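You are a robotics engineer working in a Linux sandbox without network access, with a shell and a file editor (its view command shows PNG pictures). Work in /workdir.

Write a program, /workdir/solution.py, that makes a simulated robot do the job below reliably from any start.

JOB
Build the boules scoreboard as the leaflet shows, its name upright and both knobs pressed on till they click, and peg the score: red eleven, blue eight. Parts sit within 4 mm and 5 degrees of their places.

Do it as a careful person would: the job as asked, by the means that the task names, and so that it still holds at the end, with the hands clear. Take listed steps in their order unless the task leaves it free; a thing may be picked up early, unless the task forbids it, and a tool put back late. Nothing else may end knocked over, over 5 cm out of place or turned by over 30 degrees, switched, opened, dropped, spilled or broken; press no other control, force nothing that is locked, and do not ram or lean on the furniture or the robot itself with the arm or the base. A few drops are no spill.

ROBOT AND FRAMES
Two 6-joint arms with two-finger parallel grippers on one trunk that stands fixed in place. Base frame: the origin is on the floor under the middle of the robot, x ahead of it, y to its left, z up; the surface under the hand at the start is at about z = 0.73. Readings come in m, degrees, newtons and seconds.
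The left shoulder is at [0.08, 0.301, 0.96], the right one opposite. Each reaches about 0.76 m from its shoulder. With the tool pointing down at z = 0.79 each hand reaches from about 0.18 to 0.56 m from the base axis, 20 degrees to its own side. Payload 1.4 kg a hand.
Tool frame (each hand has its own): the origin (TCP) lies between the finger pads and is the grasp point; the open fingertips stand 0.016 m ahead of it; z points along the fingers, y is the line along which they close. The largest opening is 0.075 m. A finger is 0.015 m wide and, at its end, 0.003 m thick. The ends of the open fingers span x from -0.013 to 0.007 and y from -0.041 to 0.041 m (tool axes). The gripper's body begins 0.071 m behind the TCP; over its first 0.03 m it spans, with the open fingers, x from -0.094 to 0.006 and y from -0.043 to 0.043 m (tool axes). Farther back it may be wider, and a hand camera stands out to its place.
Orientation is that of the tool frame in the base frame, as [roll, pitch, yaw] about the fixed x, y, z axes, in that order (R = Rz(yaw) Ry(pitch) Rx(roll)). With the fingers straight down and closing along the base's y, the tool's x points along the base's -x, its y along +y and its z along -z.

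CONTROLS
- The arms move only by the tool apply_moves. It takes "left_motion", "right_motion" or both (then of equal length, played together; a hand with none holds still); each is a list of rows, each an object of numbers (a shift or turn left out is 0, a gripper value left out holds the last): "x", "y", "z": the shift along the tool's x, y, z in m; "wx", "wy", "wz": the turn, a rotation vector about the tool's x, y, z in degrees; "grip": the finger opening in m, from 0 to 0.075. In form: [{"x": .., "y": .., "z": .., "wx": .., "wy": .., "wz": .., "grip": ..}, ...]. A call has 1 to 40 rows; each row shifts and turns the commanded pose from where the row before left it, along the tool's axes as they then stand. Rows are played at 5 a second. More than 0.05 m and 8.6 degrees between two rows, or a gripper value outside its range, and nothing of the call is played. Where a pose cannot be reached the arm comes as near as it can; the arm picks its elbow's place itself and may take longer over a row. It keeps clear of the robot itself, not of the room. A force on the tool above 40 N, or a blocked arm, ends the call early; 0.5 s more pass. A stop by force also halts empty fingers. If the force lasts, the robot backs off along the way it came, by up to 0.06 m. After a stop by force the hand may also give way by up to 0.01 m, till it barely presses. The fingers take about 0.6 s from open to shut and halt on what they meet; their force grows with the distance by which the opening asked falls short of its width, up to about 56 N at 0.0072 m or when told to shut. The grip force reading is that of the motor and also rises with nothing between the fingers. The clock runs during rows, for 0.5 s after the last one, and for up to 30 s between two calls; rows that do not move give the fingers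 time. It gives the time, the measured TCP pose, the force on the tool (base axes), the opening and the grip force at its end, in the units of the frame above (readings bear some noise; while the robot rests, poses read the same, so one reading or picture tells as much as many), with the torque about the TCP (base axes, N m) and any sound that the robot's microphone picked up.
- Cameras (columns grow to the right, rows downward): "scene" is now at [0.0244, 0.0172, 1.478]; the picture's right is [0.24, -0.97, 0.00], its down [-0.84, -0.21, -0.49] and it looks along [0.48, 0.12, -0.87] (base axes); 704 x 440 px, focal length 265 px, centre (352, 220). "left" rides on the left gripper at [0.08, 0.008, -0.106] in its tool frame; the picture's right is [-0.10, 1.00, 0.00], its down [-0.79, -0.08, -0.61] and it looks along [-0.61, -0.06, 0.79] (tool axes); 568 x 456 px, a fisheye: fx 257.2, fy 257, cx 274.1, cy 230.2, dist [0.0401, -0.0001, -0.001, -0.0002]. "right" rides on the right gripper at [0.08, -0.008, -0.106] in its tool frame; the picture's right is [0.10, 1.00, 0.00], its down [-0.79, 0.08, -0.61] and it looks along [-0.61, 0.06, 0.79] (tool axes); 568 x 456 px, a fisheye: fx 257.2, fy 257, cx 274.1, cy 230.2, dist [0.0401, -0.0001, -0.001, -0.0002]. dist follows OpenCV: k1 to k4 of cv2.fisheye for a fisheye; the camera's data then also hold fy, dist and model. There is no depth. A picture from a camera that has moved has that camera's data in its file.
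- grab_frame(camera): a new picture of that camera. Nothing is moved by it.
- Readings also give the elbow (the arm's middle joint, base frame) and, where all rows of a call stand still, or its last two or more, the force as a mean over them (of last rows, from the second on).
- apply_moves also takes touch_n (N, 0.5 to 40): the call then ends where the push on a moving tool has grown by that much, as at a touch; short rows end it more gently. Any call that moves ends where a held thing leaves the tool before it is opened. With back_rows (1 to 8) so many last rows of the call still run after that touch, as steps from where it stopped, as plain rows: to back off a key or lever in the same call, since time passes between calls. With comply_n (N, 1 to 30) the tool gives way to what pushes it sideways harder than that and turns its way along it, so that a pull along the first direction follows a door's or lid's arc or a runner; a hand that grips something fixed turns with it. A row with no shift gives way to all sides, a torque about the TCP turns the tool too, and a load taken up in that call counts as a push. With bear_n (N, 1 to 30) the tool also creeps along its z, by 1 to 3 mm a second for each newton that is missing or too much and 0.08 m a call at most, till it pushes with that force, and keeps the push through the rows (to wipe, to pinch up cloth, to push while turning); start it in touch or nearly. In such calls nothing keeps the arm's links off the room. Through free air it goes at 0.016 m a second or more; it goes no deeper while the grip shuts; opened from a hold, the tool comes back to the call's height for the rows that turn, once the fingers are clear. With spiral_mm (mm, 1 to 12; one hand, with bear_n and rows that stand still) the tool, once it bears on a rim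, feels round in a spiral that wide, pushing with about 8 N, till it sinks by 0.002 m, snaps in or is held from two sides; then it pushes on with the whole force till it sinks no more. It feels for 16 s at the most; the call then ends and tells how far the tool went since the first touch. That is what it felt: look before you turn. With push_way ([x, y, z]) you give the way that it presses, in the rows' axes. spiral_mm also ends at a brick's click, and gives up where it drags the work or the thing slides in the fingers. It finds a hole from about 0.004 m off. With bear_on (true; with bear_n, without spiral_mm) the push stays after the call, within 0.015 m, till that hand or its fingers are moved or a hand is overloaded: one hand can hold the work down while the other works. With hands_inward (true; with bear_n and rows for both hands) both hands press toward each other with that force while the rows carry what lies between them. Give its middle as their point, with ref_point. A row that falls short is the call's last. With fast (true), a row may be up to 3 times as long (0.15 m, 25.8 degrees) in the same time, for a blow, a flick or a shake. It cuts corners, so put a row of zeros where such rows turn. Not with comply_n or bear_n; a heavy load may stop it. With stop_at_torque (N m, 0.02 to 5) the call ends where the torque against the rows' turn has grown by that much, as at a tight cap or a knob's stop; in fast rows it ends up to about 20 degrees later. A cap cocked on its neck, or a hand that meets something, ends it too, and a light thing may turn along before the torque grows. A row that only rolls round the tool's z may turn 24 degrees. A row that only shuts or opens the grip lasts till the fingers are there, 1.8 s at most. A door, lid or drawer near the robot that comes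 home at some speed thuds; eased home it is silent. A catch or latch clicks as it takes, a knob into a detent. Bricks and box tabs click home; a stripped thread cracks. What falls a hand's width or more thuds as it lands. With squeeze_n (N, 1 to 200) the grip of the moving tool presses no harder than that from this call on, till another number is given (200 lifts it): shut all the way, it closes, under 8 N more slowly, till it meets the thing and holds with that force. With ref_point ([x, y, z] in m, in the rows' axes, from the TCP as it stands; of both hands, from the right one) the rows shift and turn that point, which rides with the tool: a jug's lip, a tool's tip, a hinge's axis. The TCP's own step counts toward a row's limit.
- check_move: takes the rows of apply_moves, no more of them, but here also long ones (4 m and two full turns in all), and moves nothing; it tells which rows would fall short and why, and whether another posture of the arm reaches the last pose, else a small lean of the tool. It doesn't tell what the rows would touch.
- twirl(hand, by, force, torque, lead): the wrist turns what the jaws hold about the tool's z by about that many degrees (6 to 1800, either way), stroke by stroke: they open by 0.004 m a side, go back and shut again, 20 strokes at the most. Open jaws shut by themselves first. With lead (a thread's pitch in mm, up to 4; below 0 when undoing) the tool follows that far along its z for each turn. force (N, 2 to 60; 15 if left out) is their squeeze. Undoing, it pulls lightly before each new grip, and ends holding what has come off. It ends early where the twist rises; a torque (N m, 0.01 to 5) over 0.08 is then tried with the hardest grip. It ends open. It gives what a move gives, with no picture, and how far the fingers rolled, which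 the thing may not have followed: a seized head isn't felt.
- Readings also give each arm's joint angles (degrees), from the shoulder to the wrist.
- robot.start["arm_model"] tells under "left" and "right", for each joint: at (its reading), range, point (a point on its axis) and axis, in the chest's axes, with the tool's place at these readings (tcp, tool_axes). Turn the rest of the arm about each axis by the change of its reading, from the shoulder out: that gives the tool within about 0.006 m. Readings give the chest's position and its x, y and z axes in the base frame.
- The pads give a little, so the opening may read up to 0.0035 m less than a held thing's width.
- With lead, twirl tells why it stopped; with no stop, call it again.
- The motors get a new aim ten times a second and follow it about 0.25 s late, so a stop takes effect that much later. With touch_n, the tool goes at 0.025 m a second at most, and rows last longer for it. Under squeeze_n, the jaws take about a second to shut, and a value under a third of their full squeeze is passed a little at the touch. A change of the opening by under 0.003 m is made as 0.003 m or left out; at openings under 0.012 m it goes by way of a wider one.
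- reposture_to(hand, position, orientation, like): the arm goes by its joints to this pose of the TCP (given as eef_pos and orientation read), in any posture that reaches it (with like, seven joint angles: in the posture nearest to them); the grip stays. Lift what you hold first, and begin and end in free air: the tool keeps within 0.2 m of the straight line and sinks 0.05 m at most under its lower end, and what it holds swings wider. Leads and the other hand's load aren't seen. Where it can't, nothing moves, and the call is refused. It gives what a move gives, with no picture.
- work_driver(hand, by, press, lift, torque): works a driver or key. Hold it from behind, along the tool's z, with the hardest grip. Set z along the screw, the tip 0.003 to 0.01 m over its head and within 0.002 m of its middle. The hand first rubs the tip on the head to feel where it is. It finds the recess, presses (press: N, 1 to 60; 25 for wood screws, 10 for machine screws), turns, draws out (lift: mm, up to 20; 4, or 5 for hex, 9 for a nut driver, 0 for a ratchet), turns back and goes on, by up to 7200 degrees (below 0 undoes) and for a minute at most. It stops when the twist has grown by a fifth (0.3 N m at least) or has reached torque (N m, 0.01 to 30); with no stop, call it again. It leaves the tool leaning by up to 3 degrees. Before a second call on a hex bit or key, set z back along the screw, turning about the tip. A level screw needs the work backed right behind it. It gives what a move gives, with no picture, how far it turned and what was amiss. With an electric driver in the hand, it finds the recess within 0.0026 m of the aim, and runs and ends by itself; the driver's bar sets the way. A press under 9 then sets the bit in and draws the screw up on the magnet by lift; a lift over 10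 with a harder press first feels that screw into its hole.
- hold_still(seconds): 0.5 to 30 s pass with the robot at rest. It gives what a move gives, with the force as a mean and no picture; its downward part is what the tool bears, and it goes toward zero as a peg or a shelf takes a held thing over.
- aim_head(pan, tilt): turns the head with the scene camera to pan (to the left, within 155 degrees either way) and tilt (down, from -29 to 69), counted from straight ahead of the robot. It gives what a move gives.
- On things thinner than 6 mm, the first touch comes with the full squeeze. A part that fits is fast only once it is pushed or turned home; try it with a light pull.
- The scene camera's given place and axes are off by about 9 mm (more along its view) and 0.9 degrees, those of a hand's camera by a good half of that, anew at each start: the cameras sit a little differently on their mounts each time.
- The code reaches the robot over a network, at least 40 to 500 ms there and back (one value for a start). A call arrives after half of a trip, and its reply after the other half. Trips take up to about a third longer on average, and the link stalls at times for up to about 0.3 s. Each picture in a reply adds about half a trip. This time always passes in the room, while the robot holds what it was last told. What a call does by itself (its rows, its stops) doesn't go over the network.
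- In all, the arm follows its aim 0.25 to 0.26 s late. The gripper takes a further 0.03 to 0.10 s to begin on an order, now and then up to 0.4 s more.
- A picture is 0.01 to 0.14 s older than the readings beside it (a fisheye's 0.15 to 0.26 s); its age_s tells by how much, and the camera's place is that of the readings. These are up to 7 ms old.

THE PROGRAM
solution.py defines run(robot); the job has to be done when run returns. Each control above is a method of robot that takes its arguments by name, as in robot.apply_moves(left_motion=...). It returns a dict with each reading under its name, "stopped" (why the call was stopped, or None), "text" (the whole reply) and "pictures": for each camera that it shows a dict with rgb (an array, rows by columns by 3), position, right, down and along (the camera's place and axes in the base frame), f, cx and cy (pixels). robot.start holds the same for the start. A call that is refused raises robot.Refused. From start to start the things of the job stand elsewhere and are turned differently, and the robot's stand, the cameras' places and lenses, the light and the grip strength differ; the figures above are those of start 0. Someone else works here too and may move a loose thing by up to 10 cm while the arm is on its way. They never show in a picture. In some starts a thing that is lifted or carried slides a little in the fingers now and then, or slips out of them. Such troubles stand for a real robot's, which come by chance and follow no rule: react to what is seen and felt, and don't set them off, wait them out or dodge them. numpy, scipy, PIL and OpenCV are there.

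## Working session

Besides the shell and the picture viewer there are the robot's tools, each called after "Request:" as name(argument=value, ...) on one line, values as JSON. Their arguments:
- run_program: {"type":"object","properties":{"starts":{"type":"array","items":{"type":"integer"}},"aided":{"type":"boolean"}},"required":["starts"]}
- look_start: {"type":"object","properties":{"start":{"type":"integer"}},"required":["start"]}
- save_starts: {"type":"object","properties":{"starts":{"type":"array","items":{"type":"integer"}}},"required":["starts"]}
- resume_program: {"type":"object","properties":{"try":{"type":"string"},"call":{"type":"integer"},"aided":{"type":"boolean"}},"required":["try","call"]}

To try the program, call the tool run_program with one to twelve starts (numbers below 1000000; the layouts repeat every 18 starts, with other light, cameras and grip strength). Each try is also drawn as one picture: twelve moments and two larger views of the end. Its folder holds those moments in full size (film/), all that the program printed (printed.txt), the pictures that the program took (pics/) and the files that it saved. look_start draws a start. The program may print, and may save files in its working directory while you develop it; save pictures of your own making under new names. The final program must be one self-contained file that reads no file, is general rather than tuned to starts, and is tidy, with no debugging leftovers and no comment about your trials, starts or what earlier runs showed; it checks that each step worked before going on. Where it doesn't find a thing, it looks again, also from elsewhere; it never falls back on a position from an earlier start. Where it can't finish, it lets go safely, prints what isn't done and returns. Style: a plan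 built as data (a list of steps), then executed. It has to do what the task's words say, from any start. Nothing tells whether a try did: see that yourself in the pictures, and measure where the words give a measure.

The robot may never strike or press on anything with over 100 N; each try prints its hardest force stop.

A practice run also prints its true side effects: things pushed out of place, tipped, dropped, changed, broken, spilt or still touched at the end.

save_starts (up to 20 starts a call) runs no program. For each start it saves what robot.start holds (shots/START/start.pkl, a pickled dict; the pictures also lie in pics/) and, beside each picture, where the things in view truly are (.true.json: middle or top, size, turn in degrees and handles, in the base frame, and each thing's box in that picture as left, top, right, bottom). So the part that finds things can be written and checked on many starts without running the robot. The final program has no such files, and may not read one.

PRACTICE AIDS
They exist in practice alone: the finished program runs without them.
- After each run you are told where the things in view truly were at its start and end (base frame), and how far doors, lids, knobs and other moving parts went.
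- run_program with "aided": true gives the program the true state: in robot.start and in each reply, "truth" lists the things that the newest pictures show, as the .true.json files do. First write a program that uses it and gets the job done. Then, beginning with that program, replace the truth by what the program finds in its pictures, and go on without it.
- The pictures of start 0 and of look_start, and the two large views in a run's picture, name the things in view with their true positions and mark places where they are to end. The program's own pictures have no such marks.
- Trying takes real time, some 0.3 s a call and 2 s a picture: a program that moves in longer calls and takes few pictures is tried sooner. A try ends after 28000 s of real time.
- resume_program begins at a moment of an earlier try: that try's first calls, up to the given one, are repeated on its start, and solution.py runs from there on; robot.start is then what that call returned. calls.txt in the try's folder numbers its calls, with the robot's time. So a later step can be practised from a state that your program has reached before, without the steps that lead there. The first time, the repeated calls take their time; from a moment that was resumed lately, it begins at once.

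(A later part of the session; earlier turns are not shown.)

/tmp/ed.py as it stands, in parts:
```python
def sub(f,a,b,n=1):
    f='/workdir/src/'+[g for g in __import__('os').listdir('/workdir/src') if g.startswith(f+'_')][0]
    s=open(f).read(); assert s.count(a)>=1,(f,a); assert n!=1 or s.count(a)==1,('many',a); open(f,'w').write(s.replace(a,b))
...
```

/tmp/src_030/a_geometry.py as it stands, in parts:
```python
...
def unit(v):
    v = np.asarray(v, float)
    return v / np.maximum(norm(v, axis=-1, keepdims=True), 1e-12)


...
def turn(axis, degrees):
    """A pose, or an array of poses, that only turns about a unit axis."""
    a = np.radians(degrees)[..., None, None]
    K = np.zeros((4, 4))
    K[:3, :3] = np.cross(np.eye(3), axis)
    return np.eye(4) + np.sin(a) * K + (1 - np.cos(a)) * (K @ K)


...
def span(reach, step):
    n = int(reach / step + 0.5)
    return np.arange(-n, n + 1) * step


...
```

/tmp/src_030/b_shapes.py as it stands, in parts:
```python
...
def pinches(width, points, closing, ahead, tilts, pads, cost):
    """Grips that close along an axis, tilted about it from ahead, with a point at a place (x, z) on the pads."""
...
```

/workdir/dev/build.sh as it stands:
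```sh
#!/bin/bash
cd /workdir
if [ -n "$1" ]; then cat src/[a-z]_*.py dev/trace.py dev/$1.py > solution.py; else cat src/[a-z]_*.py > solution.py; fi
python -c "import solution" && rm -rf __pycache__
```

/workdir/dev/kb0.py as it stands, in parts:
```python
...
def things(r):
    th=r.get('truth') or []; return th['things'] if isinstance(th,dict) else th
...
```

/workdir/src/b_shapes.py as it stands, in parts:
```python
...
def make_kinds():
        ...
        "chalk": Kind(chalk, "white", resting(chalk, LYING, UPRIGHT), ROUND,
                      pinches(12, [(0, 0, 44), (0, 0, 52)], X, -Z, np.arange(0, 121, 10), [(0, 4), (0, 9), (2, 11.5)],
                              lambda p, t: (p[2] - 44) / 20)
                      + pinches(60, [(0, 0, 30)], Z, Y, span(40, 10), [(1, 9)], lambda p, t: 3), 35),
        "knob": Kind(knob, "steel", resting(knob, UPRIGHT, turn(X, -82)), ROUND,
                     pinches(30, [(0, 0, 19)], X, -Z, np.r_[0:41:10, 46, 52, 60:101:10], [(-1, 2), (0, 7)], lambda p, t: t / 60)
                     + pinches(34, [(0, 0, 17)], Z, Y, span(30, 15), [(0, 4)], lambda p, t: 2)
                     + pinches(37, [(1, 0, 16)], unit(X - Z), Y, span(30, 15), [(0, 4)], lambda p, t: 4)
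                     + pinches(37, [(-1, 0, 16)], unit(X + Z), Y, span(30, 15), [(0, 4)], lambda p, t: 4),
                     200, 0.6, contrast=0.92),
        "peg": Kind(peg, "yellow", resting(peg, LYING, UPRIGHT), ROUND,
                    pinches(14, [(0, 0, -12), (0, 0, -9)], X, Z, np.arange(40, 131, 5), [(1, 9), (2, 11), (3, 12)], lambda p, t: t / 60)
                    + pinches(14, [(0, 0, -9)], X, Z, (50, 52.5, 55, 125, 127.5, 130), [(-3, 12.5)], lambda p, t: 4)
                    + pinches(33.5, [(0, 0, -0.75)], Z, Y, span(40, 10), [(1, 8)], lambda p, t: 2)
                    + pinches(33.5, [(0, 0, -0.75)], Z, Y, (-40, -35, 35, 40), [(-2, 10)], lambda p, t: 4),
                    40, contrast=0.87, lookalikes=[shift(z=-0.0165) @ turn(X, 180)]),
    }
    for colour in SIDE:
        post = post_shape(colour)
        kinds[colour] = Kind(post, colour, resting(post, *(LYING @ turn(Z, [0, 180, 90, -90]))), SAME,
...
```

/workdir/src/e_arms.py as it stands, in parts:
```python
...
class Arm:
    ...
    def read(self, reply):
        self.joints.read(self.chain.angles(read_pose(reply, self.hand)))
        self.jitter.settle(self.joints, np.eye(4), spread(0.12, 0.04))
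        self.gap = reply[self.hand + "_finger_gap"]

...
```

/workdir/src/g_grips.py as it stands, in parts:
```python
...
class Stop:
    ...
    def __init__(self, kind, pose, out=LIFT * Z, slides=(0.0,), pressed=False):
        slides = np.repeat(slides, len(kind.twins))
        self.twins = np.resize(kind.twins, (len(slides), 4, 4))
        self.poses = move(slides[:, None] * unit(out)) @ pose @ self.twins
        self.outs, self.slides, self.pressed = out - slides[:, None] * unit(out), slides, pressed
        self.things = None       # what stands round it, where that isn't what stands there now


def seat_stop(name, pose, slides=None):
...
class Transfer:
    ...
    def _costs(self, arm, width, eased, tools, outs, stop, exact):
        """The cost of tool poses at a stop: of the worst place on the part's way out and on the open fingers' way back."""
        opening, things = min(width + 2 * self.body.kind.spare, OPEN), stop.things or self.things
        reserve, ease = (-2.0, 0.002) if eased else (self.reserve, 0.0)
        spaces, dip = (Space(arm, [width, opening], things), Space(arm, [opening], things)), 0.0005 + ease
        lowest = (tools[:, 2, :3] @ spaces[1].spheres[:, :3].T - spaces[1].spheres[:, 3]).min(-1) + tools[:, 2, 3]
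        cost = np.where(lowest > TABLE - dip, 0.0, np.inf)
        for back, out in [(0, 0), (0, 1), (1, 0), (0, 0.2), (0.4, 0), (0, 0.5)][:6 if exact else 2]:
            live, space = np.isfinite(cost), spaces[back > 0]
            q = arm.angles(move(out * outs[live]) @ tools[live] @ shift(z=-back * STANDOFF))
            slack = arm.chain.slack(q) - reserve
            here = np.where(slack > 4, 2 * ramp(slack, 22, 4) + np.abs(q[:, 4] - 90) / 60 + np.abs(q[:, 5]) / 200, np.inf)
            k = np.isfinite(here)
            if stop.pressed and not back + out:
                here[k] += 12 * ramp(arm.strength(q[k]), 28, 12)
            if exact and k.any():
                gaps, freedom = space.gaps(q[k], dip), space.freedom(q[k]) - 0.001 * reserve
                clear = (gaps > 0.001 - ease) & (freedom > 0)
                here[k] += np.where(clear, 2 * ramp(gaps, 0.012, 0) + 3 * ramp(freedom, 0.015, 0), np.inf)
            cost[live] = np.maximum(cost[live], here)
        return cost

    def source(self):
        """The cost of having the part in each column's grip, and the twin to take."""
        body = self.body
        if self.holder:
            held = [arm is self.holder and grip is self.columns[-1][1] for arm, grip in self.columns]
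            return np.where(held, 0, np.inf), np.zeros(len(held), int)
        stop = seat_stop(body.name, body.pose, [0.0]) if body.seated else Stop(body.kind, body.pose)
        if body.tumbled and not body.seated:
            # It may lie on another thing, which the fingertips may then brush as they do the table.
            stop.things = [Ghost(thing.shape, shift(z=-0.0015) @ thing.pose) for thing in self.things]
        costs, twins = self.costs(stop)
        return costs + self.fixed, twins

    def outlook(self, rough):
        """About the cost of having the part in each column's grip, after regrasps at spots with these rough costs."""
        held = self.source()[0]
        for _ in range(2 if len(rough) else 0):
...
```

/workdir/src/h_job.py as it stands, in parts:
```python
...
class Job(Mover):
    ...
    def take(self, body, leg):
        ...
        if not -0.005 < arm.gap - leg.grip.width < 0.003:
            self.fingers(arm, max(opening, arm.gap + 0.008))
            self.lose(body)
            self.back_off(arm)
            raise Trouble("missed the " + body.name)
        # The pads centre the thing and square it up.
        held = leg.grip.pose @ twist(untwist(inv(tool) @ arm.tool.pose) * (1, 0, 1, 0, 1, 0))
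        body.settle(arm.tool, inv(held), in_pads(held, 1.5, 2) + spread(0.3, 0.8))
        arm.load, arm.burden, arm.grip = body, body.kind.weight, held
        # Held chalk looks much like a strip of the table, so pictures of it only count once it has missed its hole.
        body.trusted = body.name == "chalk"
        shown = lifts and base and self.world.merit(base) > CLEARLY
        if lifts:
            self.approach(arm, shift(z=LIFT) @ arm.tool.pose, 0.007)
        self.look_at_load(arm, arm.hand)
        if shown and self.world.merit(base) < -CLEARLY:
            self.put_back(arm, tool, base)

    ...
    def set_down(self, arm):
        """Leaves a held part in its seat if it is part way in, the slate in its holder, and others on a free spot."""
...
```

```bash
cd /workdir; sed -n 300,575p src/h_job.py; sed -n 280,322p src/b_shapes.py; sed -n 1,52p src/g_grips.py
```

```text
        self.park(self.other(arm))
        self.travel(arm, arm.angles(shift(z=LIFT) @ pose @ arm.hold))
        self.look_at_load(arm, arm.hand)
        self.settle(arm, shift(z=0.018) @ pose @ arm.hold, 0.003, Z)
        self.approach(arm, shift(z=-0.001) @ pose @ arm.hold, 0.0025)
        self.relax(arm)
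        body.tumbled &= bool(body.failures)
        if body.name == "slate":
            body.settle(self.things["holder"], inv(self.things["holder"].pose) @ pose, spread(1.5, 1))
        else:
            self.world.lay(body, self.world.at_rest(body), LAID)
        self.release(arm)
        self.look(arm.hand, target=body)

    def set_down(self, arm):
        """Leaves a held part in its seat if it is part way in, the slate in its holder, and others on a free spot."""
        body, holder = arm.load, self.things["holder"]
        if engaged(self.things, body):
            return self.leave(Fitting(self.things, arm, None, 0.0))
        try:
            if body.name == "slate":
                slot = Stop(body.kind, holder.pose @ move(np.array(IN_HOLDER["slate"]) * MM))
                leg = Transfer(self.world.arms, body, set(self.world.known()) - {holder}).anywhere([slot])
            else:
                leg = self.next_leg(body, aside=True)[1]
        except NoGrip:
            # It is lowered to the table as it hangs from the hand.
            spheres, tool, body.tumbled = self.space(arm).spheres, hand_axes(lean=15), True
            tool = shift(z=0.002 - (apply(tool, spheres[:, :3])[:, 2] - spheres[:, 3]).min()) @ tool
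            leg = Transfer(self.world.arms, body, self.world.known()).anywhere(self.table.spots(body, [tool @ inv(arm.hold)]))
        self.put(arm, leg.stop.poses[leg.choice])

    # ------------------------------------------------------------ putting together

    def insert(self, fitting):
        across, clicks = fitting.arm.camera.pose[:3, 3], self.world.clicks
        for _ in range(3):
            if not engaged(self.things, fitting.body):
                across = self.line_up(fitting, across)
            if (self.enter(fitting) and self.looks_in(fitting)) or not self.withdraw(fitting):
                break
            fitting.body.trusted = False
        else:
            fitting.body.tumbled = True
            raise Trouble("the " + fitting.body.name + " won't go in")
        try:
            if fitting.seat.clicks and fitting.out < 0.006:
                self.press(fitting)
        finally:
            if self.world.clicks > clicks and fitting.seat.clicks:
                self.placed.add(fitting.body.name)
            self.leave(fitting)
        if not self.verify(fitting.body):
            raise Trouble("the " + fitting.body.name + " isn't home")

    def line_up(self, fitting, across):
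        """Holds a part just before its seat, watched by the other hand across a line of sight; where that one looked from."""
        arm, seat, watcher, home = fitting.arm, fitting.seat, self.other(fitting.arm), fitting.home
        if apart(arm.tool.pose, fitting.aim(seat.depth + 0.01))[0] > 0.02:
            self.park(watcher)
            self.travel(arm, arm.angles(fitting.aim(seat.depth + 0.02)))
            across = arm.camera.pose[:3, 3]
        swept = [(shape, move(fitting.way * deeper) @ T) for shape, T in arm.solids() for deeper in (0.02, fitting.out)]
        self.observe(watcher, apply(home, np.array(seat.tips)) - seat.depth * fitting.way, across, swept)
        for first, above, tolerance in ((True, 0.01, 0.003), (False, 0.007, 0.0013)):
            self.look_at_load(arm, *HANDS, moved=first)
            if apart(home, fitting.home)[0] > 0.02:
                raise Trouble("the board has moved")
            self.settle(arm, fitting.aim(seat.depth + above), tolerance, fitting.way, fitting.tip)
        self.glide(arm, fitting.aim(seat.depth - 0.002), 0.05)
        return watcher.camera.pose[:3, 3]

    def enter(self, fitting):
        """Feels a part into its seat; whether it went in far enough to be let go."""
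        arm, seat, stalls, stirs, least = fitting.arm, fitting.seat, 0, 0, fitting.out
        while stalls < 4 and stirs < 15:
            out = fitting.out
            inside = seat.depth - out
            if misfit(self.things, fitting.body)[1] > 0.009:
                return False
            if out < fitting.short + (0.003 if stalls > 1 or fitting.short else 0.002 if stalls else 0.0015):
                if not fitting.short and not seat.clicks:
                    self.bed(fitting)
                return True
            if inside > 0.003 and not stalls:
                self.glide(arm, fitting.aim(max(out - min(2 * inside, seat.stride), fitting.short - 0.003)), 0.1)
            else:
                radius, stirs = 0.001 if inside > 0.003 else 0.002 + 0.001 * stalls, stirs + 1
                force = min(seat.touch, seat.swing / arm.swing(fitting.way, fitting.tip)) * (1 + stalls / 2)
                self.stir(arm, fitting.aim(out), fitting.tip, fitting.way, force, radius, seat.sway)
            stalls, least = 0 if fitting.out < least - 0.001 else stalls + 1, min(least, fitting.out)
            if stirs % 4 == 3:
                self.look_at_load(arm, *HANDS, moved=False)
                stirs, least = stirs + 1, fitting.out
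        return engaged(self.things, fitting.body) and fitting.out < max(*seat.slides, min(seat.depth / 2, 0.015))

    def looks_in(self, fitting):
        """Whether pictures bear out what was felt; a peg that they show to be short of home is pushed on."""
        if fitting.body.kind is KINDS["peg"]:
            self.look_at_load(fitting.arm, *HANDS)
            out, aside = misfit(self.things, fitting.body)
            return out < 0.011 and aside < 0.005 and (out < 0.002 or self.enter(fitting))
        if fitting.body.name == "slate":
            # A slate that runs beside a groove forces the posts apart.
            self.look_at_load(fitting.arm, *HANDS, moved=False)
            return angle(*(self.things[name].pose[:3, 2] for name in fitting.seat.bases)) < 2.8
        return True

    def bed(self, fitting):
        """Bears on a part till it goes no deeper."""
        for _ in range(4):
            out = fitting.out
            self.stir(fitting.arm, fitting.aim(out), fitting.tip, fitting.way, 1.7 * fitting.seat.touch, 0.0005, fitting.seat.sway)
            if not -0.007 < fitting.out < out - 0.001:
                break

    def withdraw(self, fitting):
        """Works a part back out of its seat; whether it came free. A sunk post stays, since the foot would come along."""
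        arm, seat, stalls = fitting.arm, fitting.seat, 0
        if sunk(self.things, fitting.body):
            self.look_at_load(arm, *HANDS, moved=False)
            if sunk(self.things, fitting.body):
                return False
        while stalls < 4 and fitting.out < seat.depth + 0.005:
            out = fitting.out
            back = move(-0.012 * fitting.way) @ (fitting.aim(out) if engaged(self.things, fitting.body) else arm.tool.pose)
            self.glide(arm, back, 0.1)
            if fitting.out < out + 0.004:
                self.stir(arm, fitting.aim(fitting.out), fitting.tip, fitting.way, -seat.touch, 0.001, seat.sway)
            stalls += fitting.out < out + 0.004
        return stalls < 4

    def press(self, fitting):
        """Presses ever harder till it clicks, as long as something holds against it."""
        arm, q, clicks = fitting.arm, fitting.arm.angles(fitting.aim(0.0)), self.world.clicks
        rest = arm.orders([q], rubs=False)[0]
        for force in np.arange(6, min(arm.strength(q) + 3, 36), 2.5):
            if self.world.clicks == clicks and fitting.out > -0.005 - 0.0004 * force:
                self.play(arm, np.linspace(arm.order, rest + arm.strain(q, force * fitting.way, fitting.tip), 4)[1:])

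    def leave(self, fitting):
        """Lets go of a part in its seat."""
        body, base = fitting.body, self.things[fitting.seat.bases[0]]
        if not fitting.short:
            self.relax(fitting.arm, 0.5 * fitting.seat.touch * fitting.way)
        out = fitting.out if fitting.out > fitting.short + 0.004 else 0.0
        # A knob that has clicked is home, and chalk drops home by itself.
        depth = 0.4 if body.name in self.placed or body.name == "chalk" and not out else 3.0
        body.settle(base, inv(base.pose) @ move(-out * fitting.way) @ fitting.home, spread((0.5, 0.5, depth), 0.8))
        self.release(fitting.arm)

    def evidence(self, body):
        """How clearly the newest pictures showed a part all the way in its seat; the posts hide the slate's sides."""
        out, aside = misfit(self.things, body)
        return self.world.merit(body) if out < 0.003 and aside < (0.008 if body.name == "slate" else 0.004) else -CLEARLY

    def take_as_home(self, body):
        """Puts a part's estimate exactly in its seat."""
        base = self.things[SEATS[body.name].bases[0]]
        body.settle(base, inv(base.pose) @ seat_pose(self.things, body.name), spread(0.4, 0.6))

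    def verify(self, body):
        """Looks whether a part is home, from other sides if need be; a knob is home once it has clicked."""
        seen, evidence = False, 0.0
        for arm in (None, *self.world.arms):
            if arm:
                self.observe(arm, np.array([body.centre]), self.other(arm).camera.pose[:3, 3], thing=body)
            views = self.look(*HANDS)
            if SEATS[body.name].clicks:
                return body.name in self.placed
            if self.world.merit(body) > 0 or self.spot_seated(body, views):
                seen, evidence = True, max(evidence + self.evidence(body), 0.0)
                if evidence > CLEARLY:
                    self.take_as_home(body)
                    self.placed.add(body.name)
                    body.failures.clear()
                    return True
        self.placed.discard(body.name)
        if not seen:
            self.lose(body)
        return False

    # ------------------------------------------------------------ whole steps

    def next_leg(self, body, aside):
        """The goal of a part's way and its next leg; a part that is only put aside goes where it will be handy."""
        name, site = body.name, self.table.site
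        goal = seat_stop(name, site @ SEATS[name].pose if aside or name == "foot" else seat_pose(self.things, name))
        if body.parent is None:
            self.world.lay(body, self.world.at_rest(body), LAID)
        transfer = Transfer(self.world.arms, body, self.world.known())
        if name == "name bar" and body.pose[2, 2] < 0.7:
            return goal, transfer.anywhere(self.table.tipping_spots(transfer))
        if not aside:
            return goal, transfer.plan(goal, lambda: [] if body.seated or engaged(self.things, body) else self.table.spots(body))
        goal.things, spots = self.table.standing(name, site), self.table.spots(body)
        for spot in spots:
            spot.things = transfer.things + self.table.board(body)
        try:
            return goal, transfer.plan(goal, lambda: spots, direct=False)
        except NoGrip:
            return goal, transfer.anywhere(self.table.spots(body))

    def bring(self, name, aside=False):
        """Takes a part to its place, or only out of the way; one that is still in the hand is taken anew if it can be."""
        body, self.inspected, self.ghosts = self.things[name], False, []
        self.table.seed += 1
        for arm in self.world.arms:
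            arm.wariness *= bool(body.failures)
            if arm.load and not arm.load.name == name == "slate":
                self.set_down(arm)
        if body.seated and not body.failures and self.verify(body):
            return
        for _ in range(10):
            if not body.known:
                raise Trouble("lost the " + name)
            goal, leg = self.next_leg(body, aside)
            try:
                if leg.arm.load is not body:
                    self.take(body, leg)
                elif leg.stop is goal and name != "foot":
                    return self.insert(Fitting(self.things, leg.arm, goal.twins[leg.choice], goal.slides[leg.choice]))
                else:
                    self.put(leg.arm, leg.stop.poses[leg.choice])
                    if aside or leg.stop is goal:
                        return
            except Trouble:
                body.failures.append((leg.arm, leg.grip.pose))
                raise
        raise Trouble("too many regrasps")

    def place(self, name, aside=False):
        """Brings a part to its place; where no grip does, a thing that lies close by is moved, and it is looked at anew."""
        try:
            self.bring(name, aside)
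        except NoGrip:
            body = self.things[name]
            for arm in self.world.arms:
                if arm.load:
                    self.set_down(arm)
            near = [other for other in self.table.loose() if other is not body and self.world.crowded(body, body.pose, 0.05, [other])]
            if near:
                self.bring(near[self.random.integers(len(near))].name, aside=True)
            if body.parent is None:
                self.lose(body, tumbled=False)
            raise

    def clear_site(self):
        for body in self.random.permutation(self.obstacles()):
            self.table.shut_in.discard(body)
            self.place(body.name, aside=True)

    def inspect(self):
        """Looks at the whole board from its front; estimates drift, so it is matched afresh with the board as it should be."""
        parts = [self.things[name] for name in SEATS if name != "foot"]
        points = apply(self.things["foot"].pose, [(-0.08, -0.03, 0.02), (0.08, 0.0, 0.2)])
        for arm in self.world.arms:
            self.park(arm)
        for arm in self.world.arms:
            self.observe(arm, points, apply(self.things["foot"].pose, X))
        for body in parts:
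            self.take_as_home(body)
        self.look(*HANDS, "scene")
        unsure = [body for body in parts if self.evidence(body) < CLEARLY]
        self.inspected = all([self.verify(body) for body in unsure])

    def stand_down(self):
        """Lets go of whatever is held, and draws the hands back."""
        for arm, _ in itertools.product(self.world.arms, range(3)):
            try:
                if arm.load:
                    self.check_load(arm)
                    self.set_down(arm)
                self.park(arm)
            except Trouble as trouble:
                print("while letting go:", trouble)
                             pinches(46, [(-3 * SIDE[colour], 0, z) for z in range(30, 141, 15)], X, Y, np.arange(-70, 41, 5),
                                     [(0, 4), (0, 8)], lambda p, t: abs(p[2] - 70) / 60), 200, 0.95)
    return kinds


KINDS = make_kinds()
PARTS = {"foot": "foot", "red post": "red", "blue post": "blue", "holder": "holder", "name bar": "bar", "slate": "slate",
         "leaflet": "leaflet", "jack": "jack", "chalk": "chalk", "first knob": "knob", "second knob": "knob",
         "first peg": "peg", "second peg": "peg"}
IN_HOLDER = {"slate": (-55, 0, 6), "chalk": (32, 0, 6), "jack": (86, 0, 37)}


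# ---------------------------------------------------------------- the robot's model

OPEN = 0.075
CAMERA_MOUNTS = {"left": twist(np.r_[0.0795, 0.0078, -0.1068, np.radians([-28.5, -31.4, 91.7])]),
                 "right": twist(np.r_[0.0795, -0.0076, -0.1059, np.radians([-30.6, -27.75, 81.05])])}
JAW_OUTLINE = [
    [(-42.7, -37.5, -39.1), (-16.3, -37.5, -0.8), (-3.7, -37.5, 13.2), (5.6, -37.5, 13.4)],
    [(7.2, -39.6, 13.5), (8, -44.2, -14.3), (7.9, -61.8, -55.9), (7.2, -62.5, -63.5), (-21.4, -63, -63.3)],
    [(7.2, 37.5, 14.1), (-3.9, 37.5, 13.9), (-16.7, 37.5, 0.6), (-28, 37.5, -17.3)],
    [(-25.3, 59.4, -70.5), (6.2, 61.2, -69.1), (4.7, 62.2, -51.8), (7.2, 59.6, -49.1), (7.4, 44.5, -13.8), (7.3, 39.9, 12.3)],
    [(7.4, 26.4, -65.2), (8.2, 5, -65.7)],
    [(-41, -30.2, -98.6), (-39.3, -29.1, -89.2)],
    [(-31.7, 27.3, -91.2), (-30.9, 27.7, -99.4)],
]
FINGER_PROFILE = [(14, -5, 3), (6, -12, 5), (-4, -20, 7), (-15, -27, 10), (-29, -37, 16), (-45, -48, 22), (-61, -62, 26)]
PALM = Shape().box((-94, -43, -105), (8, 43, -64)).rod(-44, 0, -215, -105, 31, "dark").box((-14, -22, -135), (101, 22, -110))
FINGERS = {side: Shape().solid([(x, side * y, z) for z, far, thick in FINGER_PROFILE + [(-70, -62, 25)]
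                                for x, y in ((far, 0), (8, 0), (8, thick - 1), (0.4 * far, thick - 1))]) for side in (-1, 1)}
TRUNK = Shape().box((-70, -450, 815), (165, 450, 892)).box((-60, -45, 892), (40, 45, 1330))
LIMB, WRIST = Shape().box((-20, -42, -42), (280, 42, 42)), Shape().box((-30, -35, -35), (100, 35, 95))


def jaw_shape(hand):
    """The open jaws' outline as their own camera sees it; the right hand mirrors the left."""
    shape, mirror = Shape(), 1 if hand == "left" else -1
    for line in JAW_OUTLINE:
        line = np.array(line) * (1, mirror, 1)
        for a, b in zip(line, line[1:]):
            view = unit(CAMERA_MOUNTS[hand][:3, 3] / MM - a)
            shape.line(a, b, mirror * np.cross(b - a, view), view, view, "dark", 2.5)
    return shape


# ---------------------------------------------------------------- the board, and grips that lead there

@dataclass
class Seat:
    """A part's place on the board."""
    pose: np.ndarray         # in the foot's frame
    bases: tuple = ()        # the parts that it goes into
    depth: float = 0.0       # how far it goes in
    tips: tuple = ((0, 0, 0),)       # the part's points that go in first
    sway: tuple = (0.8, 0.0)         # degrees of tilt and spin that help it in
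    touch: float = 1.5       # newtons with which it feels for the hole
    way: tuple = (0, 0, -1)  # in the part's frame
    slides: tuple = (0.0,)   # how far short of its place it may be let go
    clicks: bool = False
    swing: float = 0.02      # how far its tip may swing aside when it slips in
    stride: float = 0.02     # how far it is pushed at a time


def make_seats():
    """In the leaflet's order."""
    posts = {colour + " post": move(mortise(colour) * MM) for colour in SIDE}
    centre = sum(posts.values()) / 2
    seats = {"foot": Seat(np.eye(4), depth=0.02)}
    for name, pose in posts.items():
        seats[name] = Seat(pose, ("foot",), TENON * MM, [-TENON * MM * Z], (0.8, 1.5), stride=0.006)
    seats["slate"] = Seat(centre, tuple(posts), POST_HEIGHT * MM, [-0.041 * X, 0.041 * X], (0.3, 1.2), 1.0,
                          slides=(0, 0.01, 0.02, 0.03, 0.045), swing=0.0015)
    seats["name bar"] = Seat(centre @ shift(z=POST_HEIGHT * MM), tuple(posts), 0.034, [-0.065 * X, 0.065 * X], (0.5, 0.8))
    for number, (name, pose) in zip(("first", "second"), posts.items()):
        seats[number + " knob"] = Seat(pose @ shift(z=(POST_HEIGHT + BAR_HEIGHT) * MM), (name,), 0.010, clicks=True)
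    seats["chalk"] = Seat(move(np.r_[CHALK_HOLE, FOOT_TOP - 18] * MM), ("foot",), 0.018, touch=1.0)
    seats["jack"] = Seat(move(np.r_[RING, 41.5] * MM), ("foot",), 0.004, [-0.0145 * Z], touch=0.8)
    for number, colour, (name, pose) in zip(("first", "second"), SIDE, posts.items()):
        seats[number + " peg"] = Seat(pose @ move(score_hole(SCORE[colour]) * MM) @ LYING, (name,), 0.016, [0.016 * Z],
                                      touch=0.7, way=Z)
    return seats


SEATS = make_seats()
LIFT, REGRASP = 0.03, 5.0


class Stop:
    """Where a part is taken or left: its equally good poses, their ways out, and whether it is pressed there."""

    def __init__(self, kind, pose, out=LIFT * Z, slides=(0.0,), pressed=False):
        slides = np.repeat(slides, len(kind.twins))
        self.twins = np.resize(kind.twins, (len(slides), 4, 4))
        self.poses = move(slides[:, None] * unit(out)) @ pose @ self.twins
        self.outs, self.slides, self.pressed = out - slides[:, None] * unit(out), slides, pressed
```

```bash
cd /workdir; cat src/f_paths.py; sed -n 1,60p src/d_world.py; ls dev; ls runs 2>/dev/null | tail -5; ls
```

```text
# ---------------------------------------------------------------- paths and moves

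STRIDE = np.array([7, 7, 6, 4, 3, 2]) * MM      # about how far a degree of each joint moves the hand
STANDOFF = 0.045                                # from where the fingers go straight to a thing


@dataclass(eq=False)
class Ghost:
    """A shape where a thing is going to be, or may still be."""
    shape: Shape
    pose: np.ndarray


def blocks_of(solids, grow=0.0):
    return [(T, low - grow, high + grow) for shape, T in solids for low, high in shape.blocks]


class Space:
    """What an arm has to keep clear of: the table, some things, the robot and perhaps the other arm."""
    BERTH = hand_berth()

    def __init__(self, arm, gaps, things, other=None, load=None):
        self.arm, self.spheres = arm, hand_spheres(*gaps)
        if load:
            spheres = load.shape.spheres()
            self.spheres = np.vstack([self.spheres, np.c_[apply(load.rel, spheres[:, :3]), 1.2 * spheres[:, 3]]])
        self.blocks = blocks_of([(thing.shape, thing.pose) for thing in things]) + blocks_of(other.solids() if other else [], 0.012)

    def gaps(self, q, dip=-np.inf):
        """The least gaps to the things, the trunk and the table; the fingertips may reach so far under the table's top."""
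        centres, radii = self.arm.spheres(q, self.spheres)
        heights = centres[..., 2] - radii - TABLE
        heights[(radii < 0.006) & (heights > -dip)] = 1.0
        radii = radii + 0.003 * (radii > 0.018)
        return np.min([heights.min(-1) - 0.003, distances(centres, radii, self.blocks), self.to_trunk(centres, radii)], 0)

    @staticmethod
    def to_trunk(centres, radii):
        return distances(centres[..., 8:, :], radii[8:], blocks_of([(TRUNK, np.eye(4))]))

    def freedom(self, q):
        """Above 0 where the robot, going by its readings, finds the arm off its joints' limits, the trunk and itself."""
        centres, radii = self.arm.spheres(q, self.BERTH, as_read=True)
        trunk = self.to_trunk(centres, radii)
        own = norm(centres[..., 11:, None, :] - centres[..., None, :5, :], axis=-1) - radii[11:, None] - radii[:5]
        limits = self.arm.chain.slack(q + self.arm.joints.q - self.arm.q)
        return np.minimum(np.minimum(trunk - 0.008, own.min((-1, -2)) - 0.004) - self.arm.wariness, (limits - 2) * 0.003)

    def excess(self, q, margin):
        return np.minimum(self.gaps(q) - margin, self.freedom(q))

    def _waypoints(self, ends, count, random):
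        """Joint angles near the ends and between them: some with the hand shifted, some with the arm drawn in."""
        q = ends[0] + np.clip(random.uniform(-0.4, 1.4, (count, 1)), 0, 1) * (ends[1] - ends[0])
        sizes, normal, uniform = random.uniform(0.05, 1, (count, 1)), random.normal, random.uniform
        steps = normal(size=(count, 3)) * 0.05 + uniform(0, 0.25, (count, 1)) * Z
        shifted = self.arm.angles(move(sizes * steps) @ self.arm.pose(q) @ move(-sizes * uniform(0, 0.15, (count, 1)) * Z))
        tucked = np.c_[q[:, 0], uniform(-30, 10, count), uniform(70, 120, count), uniform(20, 70, count), np.full(count, 90), q[:, 5]]
        return np.vstack([shifted, q + sizes * (tucked - q)]) + np.tile(sizes, (2, 1)) * normal(size=(2 * count, 6)) * (5, 3, 3, 8, 10, 12)

    def route(self, start, goal, random):
        """The corners of a clear way in joint angles, with the widest of some margins that there is a way for."""
        ends = np.array([start, goal])

        def length(*way):
            return norm(np.diff(way, axis=0) * STRIDE, axis=1).sum() + 0.05 * len(way)

        def clear(a, b):
            q = np.linspace(a, b, int(norm((b - a) * STRIDE) / 0.008) + 2)
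            # Where an end is tight, the way has to widen from there.
            needed = (tight + 0.15 * norm((q[:, None] - ends) * STRIDE, axis=-1)).min(1)
            return (self.excess(q, margin) > np.minimum(needed, 0)).all()

        def cut(way):
            far = next((k for k in range(len(way) - 1, 1, -1) if clear(way[0], way[k])), 1)
            return way if len(way) < 3 else way[:1] + cut(way[far:])

        for margin, count in ((0.025, 50), (0.015, 80), (0.008, 250), (0.002, 400)):
            tight = self.excess(ends, margin) - 0.002
            if clear(start, goal):
                return ends
            nodes, trees, found = self._waypoints(ends, count, random), ([[start]], [[goal]]), []
            for node in random.permutation(nodes[self.excess(nodes, margin) > 0]):
                ways = [next((way + [node] for way in sorted(tree, key=lambda way: length(way[-1], node))[:2] if clear(way[-1], node)), None)
                        for tree in trees]
                if all(ways):
                    found.append(cut(ways[0] + ways[1][-2::-1]))
                    if len(found) == 5:
                        break
                else:
                    for tree, way in zip(trees, ways):
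                        tree += [way] if way else []
            if found:
                return min(found, key=lambda way: length(*way))
        raise NoWay("no clear way")


def eased(distance, degrees, pace):
    """The shares of a way that start and end gently; pace 1 is the fastest."""
    count = math.ceil(max(distance / 0.036, degrees / 6.2, 1e-6) / pace * math.pi / 2 + 0.5)
    return (1 - np.cos(np.linspace(0, math.pi, count + 1)[1:])) / 2


class Mover:
    """Moves the arms through the world."""

    def __init__(self, world):
        self.world, self.random = world, np.random.default_rng(1)
        self.ghosts = []         # of lost things

    def other(self, arm):
        return self.world.arms[arm is self.world.arms[0]]

    def space(self, arm):
        things = [thing for thing in self.world.known() if thing is not arm.load]
        return Space(arm, [arm.gap], things + self.ghosts, self.other(arm), arm.load)

    def play(self, arm, orders):
        """Sends commands to an arm; the last reply. Where the robot would be in its own way, the arm keeps farther off from then on."""
        steps = arm.rows(orders)
        for k in range(0, len(steps), 40):
            rows, orders = zip(*steps[k:k + 40])
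            motion = {arm.hand + "_motion": list(rows)}
            if "fall short" in self.world.robot.check_move(**motion)["text"]:
                arm.wariness += 0.005
                raise NoWay("the robot is in its own way")
            reply = self.world.call("apply_moves", **motion)
            arm.order = arm.joints.q if reply["stopped"] else orders[-1]
            if reply["stopped"]:
                raise Trouble(reply["stopped"])
            if "out of reach" in reply["text"]:
                self.resume(arm, reply)
                raise NoWay("the arm fell short")
        return reply

    def resume(self, arm, reply):
        """Sets an arm's command to where it is, after a call that has left out some of its rows."""
        arm.order, arm.wariness = arm.joints.q, arm.wariness + 0.005
        self.world.call("reposture_to", hand=arm.hand, position=reply[arm.hand + "_eef_pos"],
                        orientation=reply[arm.hand + "_orientation"], like=reply[arm.hand + "_joint angles"])

    def fingers(self, arm, gap, **options):
        reply = self.world.call("apply_moves", **{arm.hand + "_motion": [{"grip": float(min(gap, OPEN))}]}, **options)
        if reply["stopped"]:
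            arm.order = arm.joints.q
        return reply

    def travel(self, arm, goal):
        """Goes to joint angles round all that is in the way."""
        if norm((goal - arm.q) * STRIDE) < 0.012:
            return
        pace = 1.0 if not arm.load else 0.4 if arm.load.kind is KINDS["foot"] else 0.65
        ends, path = self.space(arm).route(arm.q, goal, self.random), []
        for a, b in zip(ends, ends[1:]):
            poses = arm.pose(np.linspace(a, b, 11))
            path += [a + (b - a) * share for share in eased(*10 * np.max(apart(poses[1:], poses[:-1]), 1), pace)]
        arm.trim = np.zeros(6)
        self.play(arm, arm.orders(path))

    def straight(self, arm, pose, pace):
        path = arm.angles(between(arm.tool.pose, pose, eased(*apart(arm.tool.pose, pose), pace)))
        if not arm.chain.can_follow(np.vstack([arm.q, path]) + arm.joints.q - arm.q):
            raise NoWay("out of reach")
        return path

    def glide(self, arm, pose, pace=0.25):
        """Goes straight to a pose of the tool; the last reply."""
        return self.play(arm, arm.orders(self.straight(arm, pose, pace)))

    def approach(self, arm, pose, tolerance):
        """Glides to a pose, and drives on those joints that friction has left short, unless the table is met."""
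        ways = np.sign(arm.angles(pose) - arm.q)
        for _ in range(4):
            if self.glide(arm, pose)[arm.hand + "_force"][2] > 6:
                return self.relax(arm)
            if apart(pose, arm.tool.pose)[0] < tolerance:
                return
            errors = np.clip(arm.angles(pose) - arm.q, -1, 1)
            arm.trim, ways = arm.trim + 0.6 * errors * (np.sign(errors) == ways), np.sign(errors)

    def back_off(self, arm):
        """Draws open fingers back from a thing, or slides them off it aslant where there is no room for that."""
        space, turns = self.space(arm), turn(Y, [0, 25, -25, 50, -50, 75, -75])
        poses = arm.tool.pose @ turns @ shift(z=-STANDOFF) @ inv(turns)
        for k in np.argsort(space.excess(arm.angles(poses), -0.003) < 0, kind="stable"):
            try:
                return self.glide(arm, poses[k])
            except NoWay:
                continue

    def settle(self, arm, pose, tolerance, way, point=(0, 0, 0)):
        """Lines a point of the tool up with a pose along a way, in free air; a dying tremble frees the joints of their friction."""
        tremble = np.linspace(3, 0, 12)[:, None] * (-1) ** np.arange(12)[:, None] * arm.friction(arm.q)
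        for gain in (0.7, 0.5, 0.3):
            miss = apply(pose, point) - apply(arm.tool.pose, point)
            if norm(miss - 0.6 * (miss @ way) * way) < tolerance and apart(pose, arm.tool.pose)[1] < 0.3 + 0.3 * tolerance / MM:
                break
            orders = arm.orders(self.straight(arm, pose, 0.25), rubs=False)
            self.play(arm, np.vstack([orders, orders[-1] + tremble]))
            arm.trim = arm.trim + gain * np.clip(arm.angles(pose) - arm.q, -2, 2)

    def stir(self, arm, pose, point, way, force, radius, sway):
        """Bears on a point of the tool along a way, while it circles round its place and the tool sways about it (degrees: tilt, spin)."""
        time = np.arange(24) + self.random.uniform(0, 100)
        swell = np.interp(np.arange(24), [0, 14, 20, 23], [0.4, 1, 1, 0.2])
        centre, sideways = apply(pose, point), circle(way, 1)[0]
        offsets, tilts = (turn(way, time * rate)[:, :3, :3] @ sideways * swell[:, None] for rate in (45, -33))
        spins = swell * np.sin(time * 1.25)
        sways = np.array([twist(np.r_[0, 0, 0, np.radians(sway[0] * tilt + sway[1] * spin * way)]) for tilt, spin in zip(tilts, spins)])
        path = arm.angles(move(centre + radius * offsets) @ sways @ move(-centre) @ pose)
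        self.play(arm, arm.orders(path) + ramp(np.arange(1, 25), 0, 4)[:, None] * arm.strain(path[0], force * way, point))

    def relax(self, arm, force=0 * Z):
        """Lets whatever the hand touches take its load, and presses on it with no more than a force."""
        arm.burden = 0.0
        order = arm.joints.q + arm.trim + arm.strain(arm.q, force, np.zeros(3))
        self.play(arm, np.linspace(arm.order, order, 3 + int(np.abs(arm.order - order).max() / 3))[1:])

    def park(self, arm):
        self.travel(arm, arm.polar(80, 0.2, 0.99, 10))

    def viewpoints(self, arm, point, distance, space):
        """Joint angles at which an arm's camera has a point in clear view past its fingers, and the camera's poses."""
        count, uniform = 2500, self.random.uniform
        axes = hand_axes(heading(point - arm.chain.base) + uniform(-60, 60, count), uniform(-25, 85, count), uniform(-70, 70, count))
        sight = unit(np.c_[uniform(-0.4, 0.4, count), uniform(-0.65, -0.1, count), np.ones(count)]) * distance * uniform(0.8, 1.6, (count, 1))
        q = arm.angles(move(point) @ axes @ move(-apply(arm.camera.rel, sight)))
        q = q[(arm.chain.slack(q) > 6) & (q[:, 2] > arm.chain.crook + 24)]
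        q = q[space.excess(q, 0.03) > 0]
        return q, arm.pose(q) @ arm.camera.rel

    def observe(self, arm, points, across, avoid=(), thing=None):
        """Brings an arm's camera to see some points, looking across the line of sight from another place; whether it could."""
        space, centre = self.space(arm), np.mean(points, 0)
        space.blocks += blocks_of(avoid, 0.005)
        q, cameras = self.viewpoints(arm, centre, 0.17 + 0.4 * norm(points[-1] - points[0]), space)
        seen, eyes = apply(inv(cameras), points), cameras[:, :3, 3]
        sights = unit(centre - eyes)
        scores = ramp(angle(seen, Z), 46, 36).min(1) * ramp(seen[..., 1] / seen[..., 2], 0.3, 0).min(1) / norm(seen, axis=-1).max(1)
        scores *= (norm(np.cross(sights, unit(centre - across)), axis=1) + 0.4) * ramp(-sights[:, 2], -0.3, 0.35) * ramp(-sights[:, 2], 1.4, 0.7)
        probes = np.vstack([point + 0.008 * circle(Z, 6) + 0.004 * Z for point in points])
        best = np.argsort(-scores)[:150]
        scores = [scores[k] * (0.1 + np.mean(~self.world.hides(eyes[k], probes, [self.other(arm).load, thing]))) for k in best]
        for k in best[np.argsort(scores)[::-1][:3]]:
            try:
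                self.travel(arm, q[k])
                return True
            except NoWay:
                continue
        return False


# ---------------------------------------------------------------- the filter

def spread(mm, degrees, axes=np.eye(4)):
    """A pose's covariance from its spreads along and about some axes."""
    R = np.kron(np.eye(2), axes[:3, :3])
    sigma = np.r_[np.broadcast_to(mm, 3) * MM, np.radians(np.broadcast_to(degrees, 3))]
    return R * sigma ** 2 @ R.T


def adjoint(T):
    A = np.kron(np.eye(2), T[:3, :3])
    A[:3, 3:] = np.cross(T[:3, 3], T[:3, :3].T).T
    return A


class Filter:
    """A Kalman filter on the errors of all its members."""

    def __init__(self):
        self.members, self.P = [], np.zeros((0, 0))

    def enrol(self, member, covariance):
        n = len(self.P)
        self.members.append(member)
        self.P = np.pad(self.P, (0, len(covariance)))
        self.P[n:, n:] = covariance
        return slice(n, len(self.P))

    def fade(self, index, keep, noise):
        self.P[index] *= keep
        self.P[:, index] *= keep
        self.P[index, index] += noise

    def update(self, G, H, b):
        """Takes in the information H and b about G times the errors."""
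        PG = self.P @ G.T
        gain = PG @ np.linalg.inv(np.eye(len(H)) + H @ G @ PG)
        self.P -= gain @ H @ PG.T
        self.P = (self.P + self.P.T) / 2
        for member in self.members:
            member.correct(gain[member.index] @ b)


class Frame:
    """A pose that rides on its parent, known only so well."""

    def __init__(self, kalman, parent=None, rel=np.eye(4), covariance=np.zeros((6, 6))):
        self.kalman, self.parent, self.rel = kalman, parent, rel
        self.index = kalman.enrol(self, covariance)

    @property
    def pose(self):
        return self.parent.pose @ self.rel if self.parent else self.rel

    def jacobian(self):
        J = self.parent.jacobian() if self.parent else np.zeros((6, len(self.kalman.P)))
        J[:, self.index] = adjoint(self.pose)
        return J
C004.pkl
allstarts.pkl
an2.py
ba.py
ba004.pkl
build.sh
c.py
cam.py
drift.py
drift2.py
dv.py
dv2.py
ends
ends.py
ex1.py
ex2.py
exlib.py
f
faces.py
fake.py
fall.py
far.py
far2.py
far3.py
fing.pkl
fing.py
flip.py
fo.py
fr.py
hb.py
hb.sh
hb2.py
hb3.py
hb4.py
hs.py
inh.py
k.py
k1.py
k2.py
k3.py
kb.py
kb0.py
kin.py
layouts.pkl
lib.py
logwrap.py
mis.py
mk.py
mklay.py
mont.py
nm.py
off.py
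ok.py
pegang.py
pg.py
q.py
s.py
selfmap.py
shape.py
site_t.py
sites.py
slides.py
slips.py
sm.py
sm2.py
src_t.py
stat.pkl
survey.py
t.py
t1.py
t10.py
t11.py
t12.py
t13.py
t2.py
t3.py
t4.py
t5.py
t6.py
t7.py
t8.py
t9.py
tr
trace.py
tt.py
u1.py
u10.py
u11.py
u12.py
u13.py
u14.py
u15.py
u2.py
u3.py
u4.py
u5.py
u6.py
u7.py
u8.py
u9.py
v.py
w.py
w0.py
x1.py
x2.py
x3.py
x4.py
x5.py
x6.py
032_start328
032_start331
032_start335
032_start337
032_start341
dev
pics
runs
shots
solution.py
src
start0
```

```bash
cd /workdir; cat /tmp/ed.py; grep -n "tumbled" src/d_world.py src/e_arms.py; sed -n '/^class Body/,/^class /p' src/d_world.py | head -40; cat dev/x1.py; sed -n 1,40p dev/far3.py
```

```text
def sub(f,a,b,n=1):
    f='/workdir/src/'+[g for g in __import__('os').listdir('/workdir/src') if g.startswith(f+'_')][0]
    s=open(f).read(); assert s.count(a)>=1,(f,a); assert n!=1 or s.count(a)==1,('many',a); open(f,'w').write(s.replace(a,b))
def cut(f,a,z,b):
    """replaces from a up to (not including) z"""
    f='/workdir/src/'+[g for g in __import__('os').listdir('/workdir/src') if g.startswith(f+'_')][0]
    s=open(f).read(); assert s.count(a)==1,(f,a,s.count(a)); i=s.index(a); j=s.index(z,i+1) if z else len(s); open(f,'w').write(s[:i]+b+s[j:])
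src/d_world.py:123:        self.tumbled = False     # whether it may lie in any way, and not only on the table
src/e_arms.py:284:        return [self.things[name] for name in ("foot", "holder") if body.tumbled and body.size < 0.08]
src/e_arms.py:371:        rests = body.kind.rests if body.tumbled else body.kind.rests[:1]
class Body(Frame):
    """A thing with a shape; known tells whether its pose can be trusted."""

    def __init__(self, kalman, name, kind):
        super().__init__(kalman, rel=shift(0.35, 0.0, TABLE))
        self.name, self.kind, self.shape = name, kind, kind.shape
        self.known, self.fits = False, []
        self.tumbled = False     # whether it may lie in any way, and not only on the table
        self.trusted = False     # whether it is taken to sit in the fingers as it was gripped, whatever the pictures seem to show
        self.failures = []       # the arms and grips that it didn't work with

    @property
    def centre(self):
        return apply(self.pose, self.shape.middle)

    @property
    def size(self):
        return norm(np.ptp(self.shape.blocks[0], axis=0))

    @property
    def seated(self):
        return isinstance(self.parent, Body) and self.parent.name != "holder"

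    def rides_on(self, other):
        return self is other or (isinstance(self.parent, Body) and self.parent.rides_on(other))


FAIR, GOOD, FINE = 0.33, 0.4, 0.5      # the qualities from which a match is heeded, speaks for a thing, and is heeded in the hand
CLEARLY = 2.0                          # the merit of a thing that is seen beyond doubt


@dataclass
class Fit:

def experiment(robot):
    real_run(robot)
from w import *
w=ideal(11); arm=w.arms[1]
k=max((w.things[n] for n in('first knob','second knob')),key=lambda b:b.centre[0])
u=unit([.632,.26]); keep=k.kind.grips
for x,z in ((0,7),(0,10),(3,10),(-2,10)):
  for a in (0,10,15,20,25):
    row=[]
    for t in (50,52,54,56,58,60):
        k.kind.grips=[g for s in(1,-1) for g in pinches(30,[(0,0,19)],turn(Y,s*a)[:3,0],-turn(Y,s*a)[:3,2],[t],[(x,z)],lambda p,t:0)]
        best=0
        for r in np.arange(.68,.74,.003):
            k.rel=shift(*(arm.chain.base[:2]+r*u),.73)
            if np.isfinite(Transfer(w.arms,k,[]).source()[0].reshape(2,-1)[1]).any(): best=r
        row.append(best)
    print('pad',x,z,'incline',a,(np.array(row)*1e3).round().astype(int))
```

```bash
cd /workdir; cp -r src /tmp/src_032; cat > /tmp/e1.py <<'E'
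exec(open('/tmp/ed.py').read())
sub('b','''                     + pinches(37, [(-1, 0, 16)], unit(X + Z), Y, span(30, 15), [(0, 4)], lambda p, t: 4),
''','''                     + pinches(37, [(-1, 0, 16)], unit(X + Z), Y, span(30, 15), [(0, 4)], lambda p, t: 4)
                     + [grip for aslant in turn(Y, [-22, 22])[:, :3, :3]
                        for grip in pinches(30, [(0, 0, 19)], aslant @ X, aslant @ -Z, [52], [(0, 10)], lambda p, t: 6)],
''')
sub('d','''        self.trusted = False     # whether it is taken''','''        self.awkward = False     # whether no grip was found for it where it lies
        self.trusted = False     # whether it is taken''')
sub('g','''        self.things = None       # what stands round it, where that isn't what stands there now
''','''        self.things = None       # what stands round it, where that isn't what stands there now
        self.eased = False       # whether the hand may go closer to things and to its limits than usual
''')
sub('g','''        reserve, ease = (-2.0, 0.002) if eased else''','''        reserve, ease = (-2.0, 0.002) if eased or stop.eased else''')
sub('g','''        costs, twins = self.costs(stop)
        return costs + self.fixed, twins
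''','''        costs, twins = self.costs(stop)
        if body.awkward and np.isinf(costs + self.fixed).all():
            stop.eased = True
            costs, twins = self.costs(stop)
        return costs + self.fixed, twins
''')
sub('h','''            body = self.things[name]
            for arm in self.world.arms:
                if arm.load:
                    self.set_down(arm)
''','''            body = self.things[name]
            body.awkward = True
            for arm in self.world.arms:
                if arm.load:
                    self.set_down(arm)
''')
sub('h','''        arm.load, arm.burden, arm.grip = body, body.kind.weight, held
''','''        arm.load, arm.burden, arm.grip, body.awkward = body, body.kind.weight, held, False
''')
E
python /tmp/e1.py && dev/build.sh && cat 032_start320/printed.txt; ls 032_start320 | head; sed -n 1,30p dev/w.py; sed -n 1,60p dev/trace.py
```

```text
import os
os.environ['OMP_NUM_THREADS']=os.environ['OPENBLAS_NUM_THREADS']='1'
from lib import *
cv2.setNumThreads(1)
for f in sorted(glob.glob('/workdir/src/[a-z]_*.py')): exec(compile(open(f).read(),f,'exec'))
def lying(x,y,yaw,z,c,cx=0): return shift(x,y,z)@turn(Z,yaw)@turn(X,-90)@shift(x=-cx,z=-c)
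def place(t):
    n=t['name']; x,y,z=t['centre']; yaw=t['yaw']
    if n=='red score post': return 'red',lying(x,y,yaw,.739,.0885,.003)
    if n=='blue score post': return 'blue',lying(x,y,yaw,.739,.0885,-.003)
    if n=='score peg': return 'peg',lying(x,y,yaw,.737,-.001)
    if 'leaflet' in n: return 'leaflet',shift(x,y,.73)@turn(Z,yaw)@shift(y=-.096)
    k={'scoreboard foot':'foot','name bar':'bar','ball knob':'knob','slate holder':'holder','slate':'slate','chalk stick':'chalk','jack ball':'jack'}.get(n)
    return k,shift(x,y,t['foot_top_z'][0]+.015*(k=='jack'))@turn(Z,yaw)
def overlay(v,bodies=None,sc=2,crop=None,up=True):
    im=cv2.resize(v.picture.rgb.astype(np.uint8),None,fx=sc,fy=sc,interpolation=cv2.INTER_CUBIC)
    for b in v.world.known() if bodies is None else bodies:
        M=inv(v.camera.pose)@b.pose; rows=v._outline(b,M)
        for a,c in zip(v.picture.project(apply(M,rows[:,:3])),rows[:,3]):
            cv2.circle(im,(int(((a[0]+0.5)*sc-0.5)*8),int(((a[1]+0.5)*sc-0.5)*8)),5,(0,255,0) if c else (0,255,255),-1,cv2.LINE_AA,3)
    if crop: im=im[int(crop[1]*sc):int(crop[3]*sc),int(crop[0]*sc):int(crop[2]*sc)]
    return im[::-1,::-1].copy() if v.picture.bend is not None and up else im
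class Stub:
    def __init__(s,start): s.start=start
def truth_world(i):
    start,P,T=survey(i); w=World(Stub(start)); free=dict(w.things)
    for t in sorted(T,key=lambda t:t['name']!='slate holder'):
        k,p=place(t); n=[n for n in free if PARTS[n]==k][0]; b=free.pop(n)
        if b.parent is None: w.lay(b,p,spread((1,1,.1),(.05,.05,.7)))
        b.known=True


# ---- development only
import pickle, time, traceback, sys
np.set_printoptions(precision=2, suppress=True, linewidth=200)

class Logged:
    def __init__(self, robot):
        self._r, self._f = robot, open('log.pkl', 'wb')
        self.start, self.Refused, self.n, self.pics, self.clock, self.truth = robot.start, robot.Refused, 0, 0, 0.0, {}
        pickle.dump(('start', {}, robot.start), self._f)
    def note(self, *a):
        pickle.dump(('note', a, None), self._f); self._f.flush()
    def __getattr__(self, name):
        def call(**kw):
            self.n += 1
            try:
                r = getattr(self._r, name)(**kw)
            except self.Refused as e:
                pickle.dump((name, kw, {'refused': str(e)}), self._f); say('REFUSED', e)
                raise
            s = dict(r); self.clock = r.get('clock', self.clock)
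            s['pictures'] = {c: dict(p, rgb=cv2.imencode('.png', np.asarray(p['rgb']))[1]) for c, p in r.get('pictures', {}).items()}
            if name != 'grab_frame': s.pop('truth', None)
            else:
                th = r.get('truth') or []
                self.truth[kw['camera']] = th['things'] if isinstance(th, dict) else th
            pickle.dump((name, kw, s), self._f); self._f.flush()
            odd = [k + ': ' + str(v) for k, v in r.items() if 'joints allow' not in k and 'every row' not in k and 'so far' not in k and not k.startswith(('left_', 'right_', 'chest', 'head')) and k not in ('text', 'pictures', 'truth', 'clock', 'stopped')]
            if name != 'grab_frame' and (odd or r['stopped']): say('REPLY', r['stopped'], odd)
            return r
        return call

LOG, DEPTH, TRACE, T0 = None, 0, None, time.time()
def say(*a):
    global TRACE
    TRACE = TRACE or open('trace.txt', 'w')
    print('%4d %4.0f %4.0f' % (LOG.n, LOG.clock, time.time() - T0), ' ' * DEPTH, *a, file=TRACE, flush=True)

def brief(a):
    if isinstance(a, Body): return a.name
    if isinstance(a, Arm): return a.hand
    if isinstance(a, Leg): return '%s grip %s z%s' % (a.arm.hand, (a.grip.pose[:3, 3] * 1e3).round(), a.grip.pose[:3, 2].round(2))
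    if isinstance(a, Fitting): return '%s short %.0f strength %.0f' % (a.body.name, a.short * 1e3, a.arm.strength(a.arm.angles(a.aim(0.0))))
    if isinstance(a, (str, float, int, bool)): return str(a)
    return ''

def traced(cls, name, after=None):
    f = getattr(cls, name)
    def g(self, *a, **k):
        global DEPTH
        if after is None: say(name, *[brief(x) for x in a], *['%s=%s' % (n, brief(v)) for n, v in k.items()])
        DEPTH += 1; n0 = LOG.n
        try:
            r = f(self, *a, **k)
        except Trouble as e:
            say('!', name, repr(e)); raise
        finally:
            DEPTH -= 1
        if after: after(self, r, LOG.n - n0, *a, **k)cat: 032_start320/printed.txt: No such file or directory
ls: cannot access '032_start320': No such file or directory
```

```bash
cd /workdir; ls runs | tail -14; cat runs/*032*320*/printed.txt 2>/dev/null; cd dev; (SITE=1 timeout 550 python -u fake.py 11 14 2>&1 | tail -12)
```

```text
031_start249
031_start251
032_start307
032_start309
032_start314
032_start318
032_start320
032_start322
032_start326
032_start328
032_start331
032_start335
032_start337
032_start341
stand the red post on the left: no grip takes the red post to its place
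stand the red post on the left: no grip takes the red post to its place
stand the red post on the left: no grip takes the red post to its place
stand the red post on the left: no grip takes the red post to its place
stand the red post on the left: no grip takes the red post to its place
stand the red post on the left: no grip takes the red post to its place
stand the red post on the left: no grip takes the red post to its place
The board is built and the score is pegged.
make room for the board: no grip moves the blue post
make room for the board: no grip moves the blue post
make room for the board: no grip moves the blue post
make room for the board: no grip moves the blue post
11: (0.46 0.07) -140 74s  n=16 fpe:l nba:r fkn:l ffo:l rpo:l bpo:l ssl:r nba:r fkn:l 29N skn:l 35N cch:r jja:r fpe:l spe:r | robot 922s pics 119 cpu 223s
14: (0.52 0.40) -30 90s  n=23 FOUND FOUND FOUND FOUND bpo:l ffo:l rpo:l rpo:l rpo:l rpo:l bpo:l bpo:l bpo:l ssl:l nba:l fkn:l 35N skn:l 26N cch:l jja:l fpe:l spe:l | robot 1031s pics 146 cpu 172s
```

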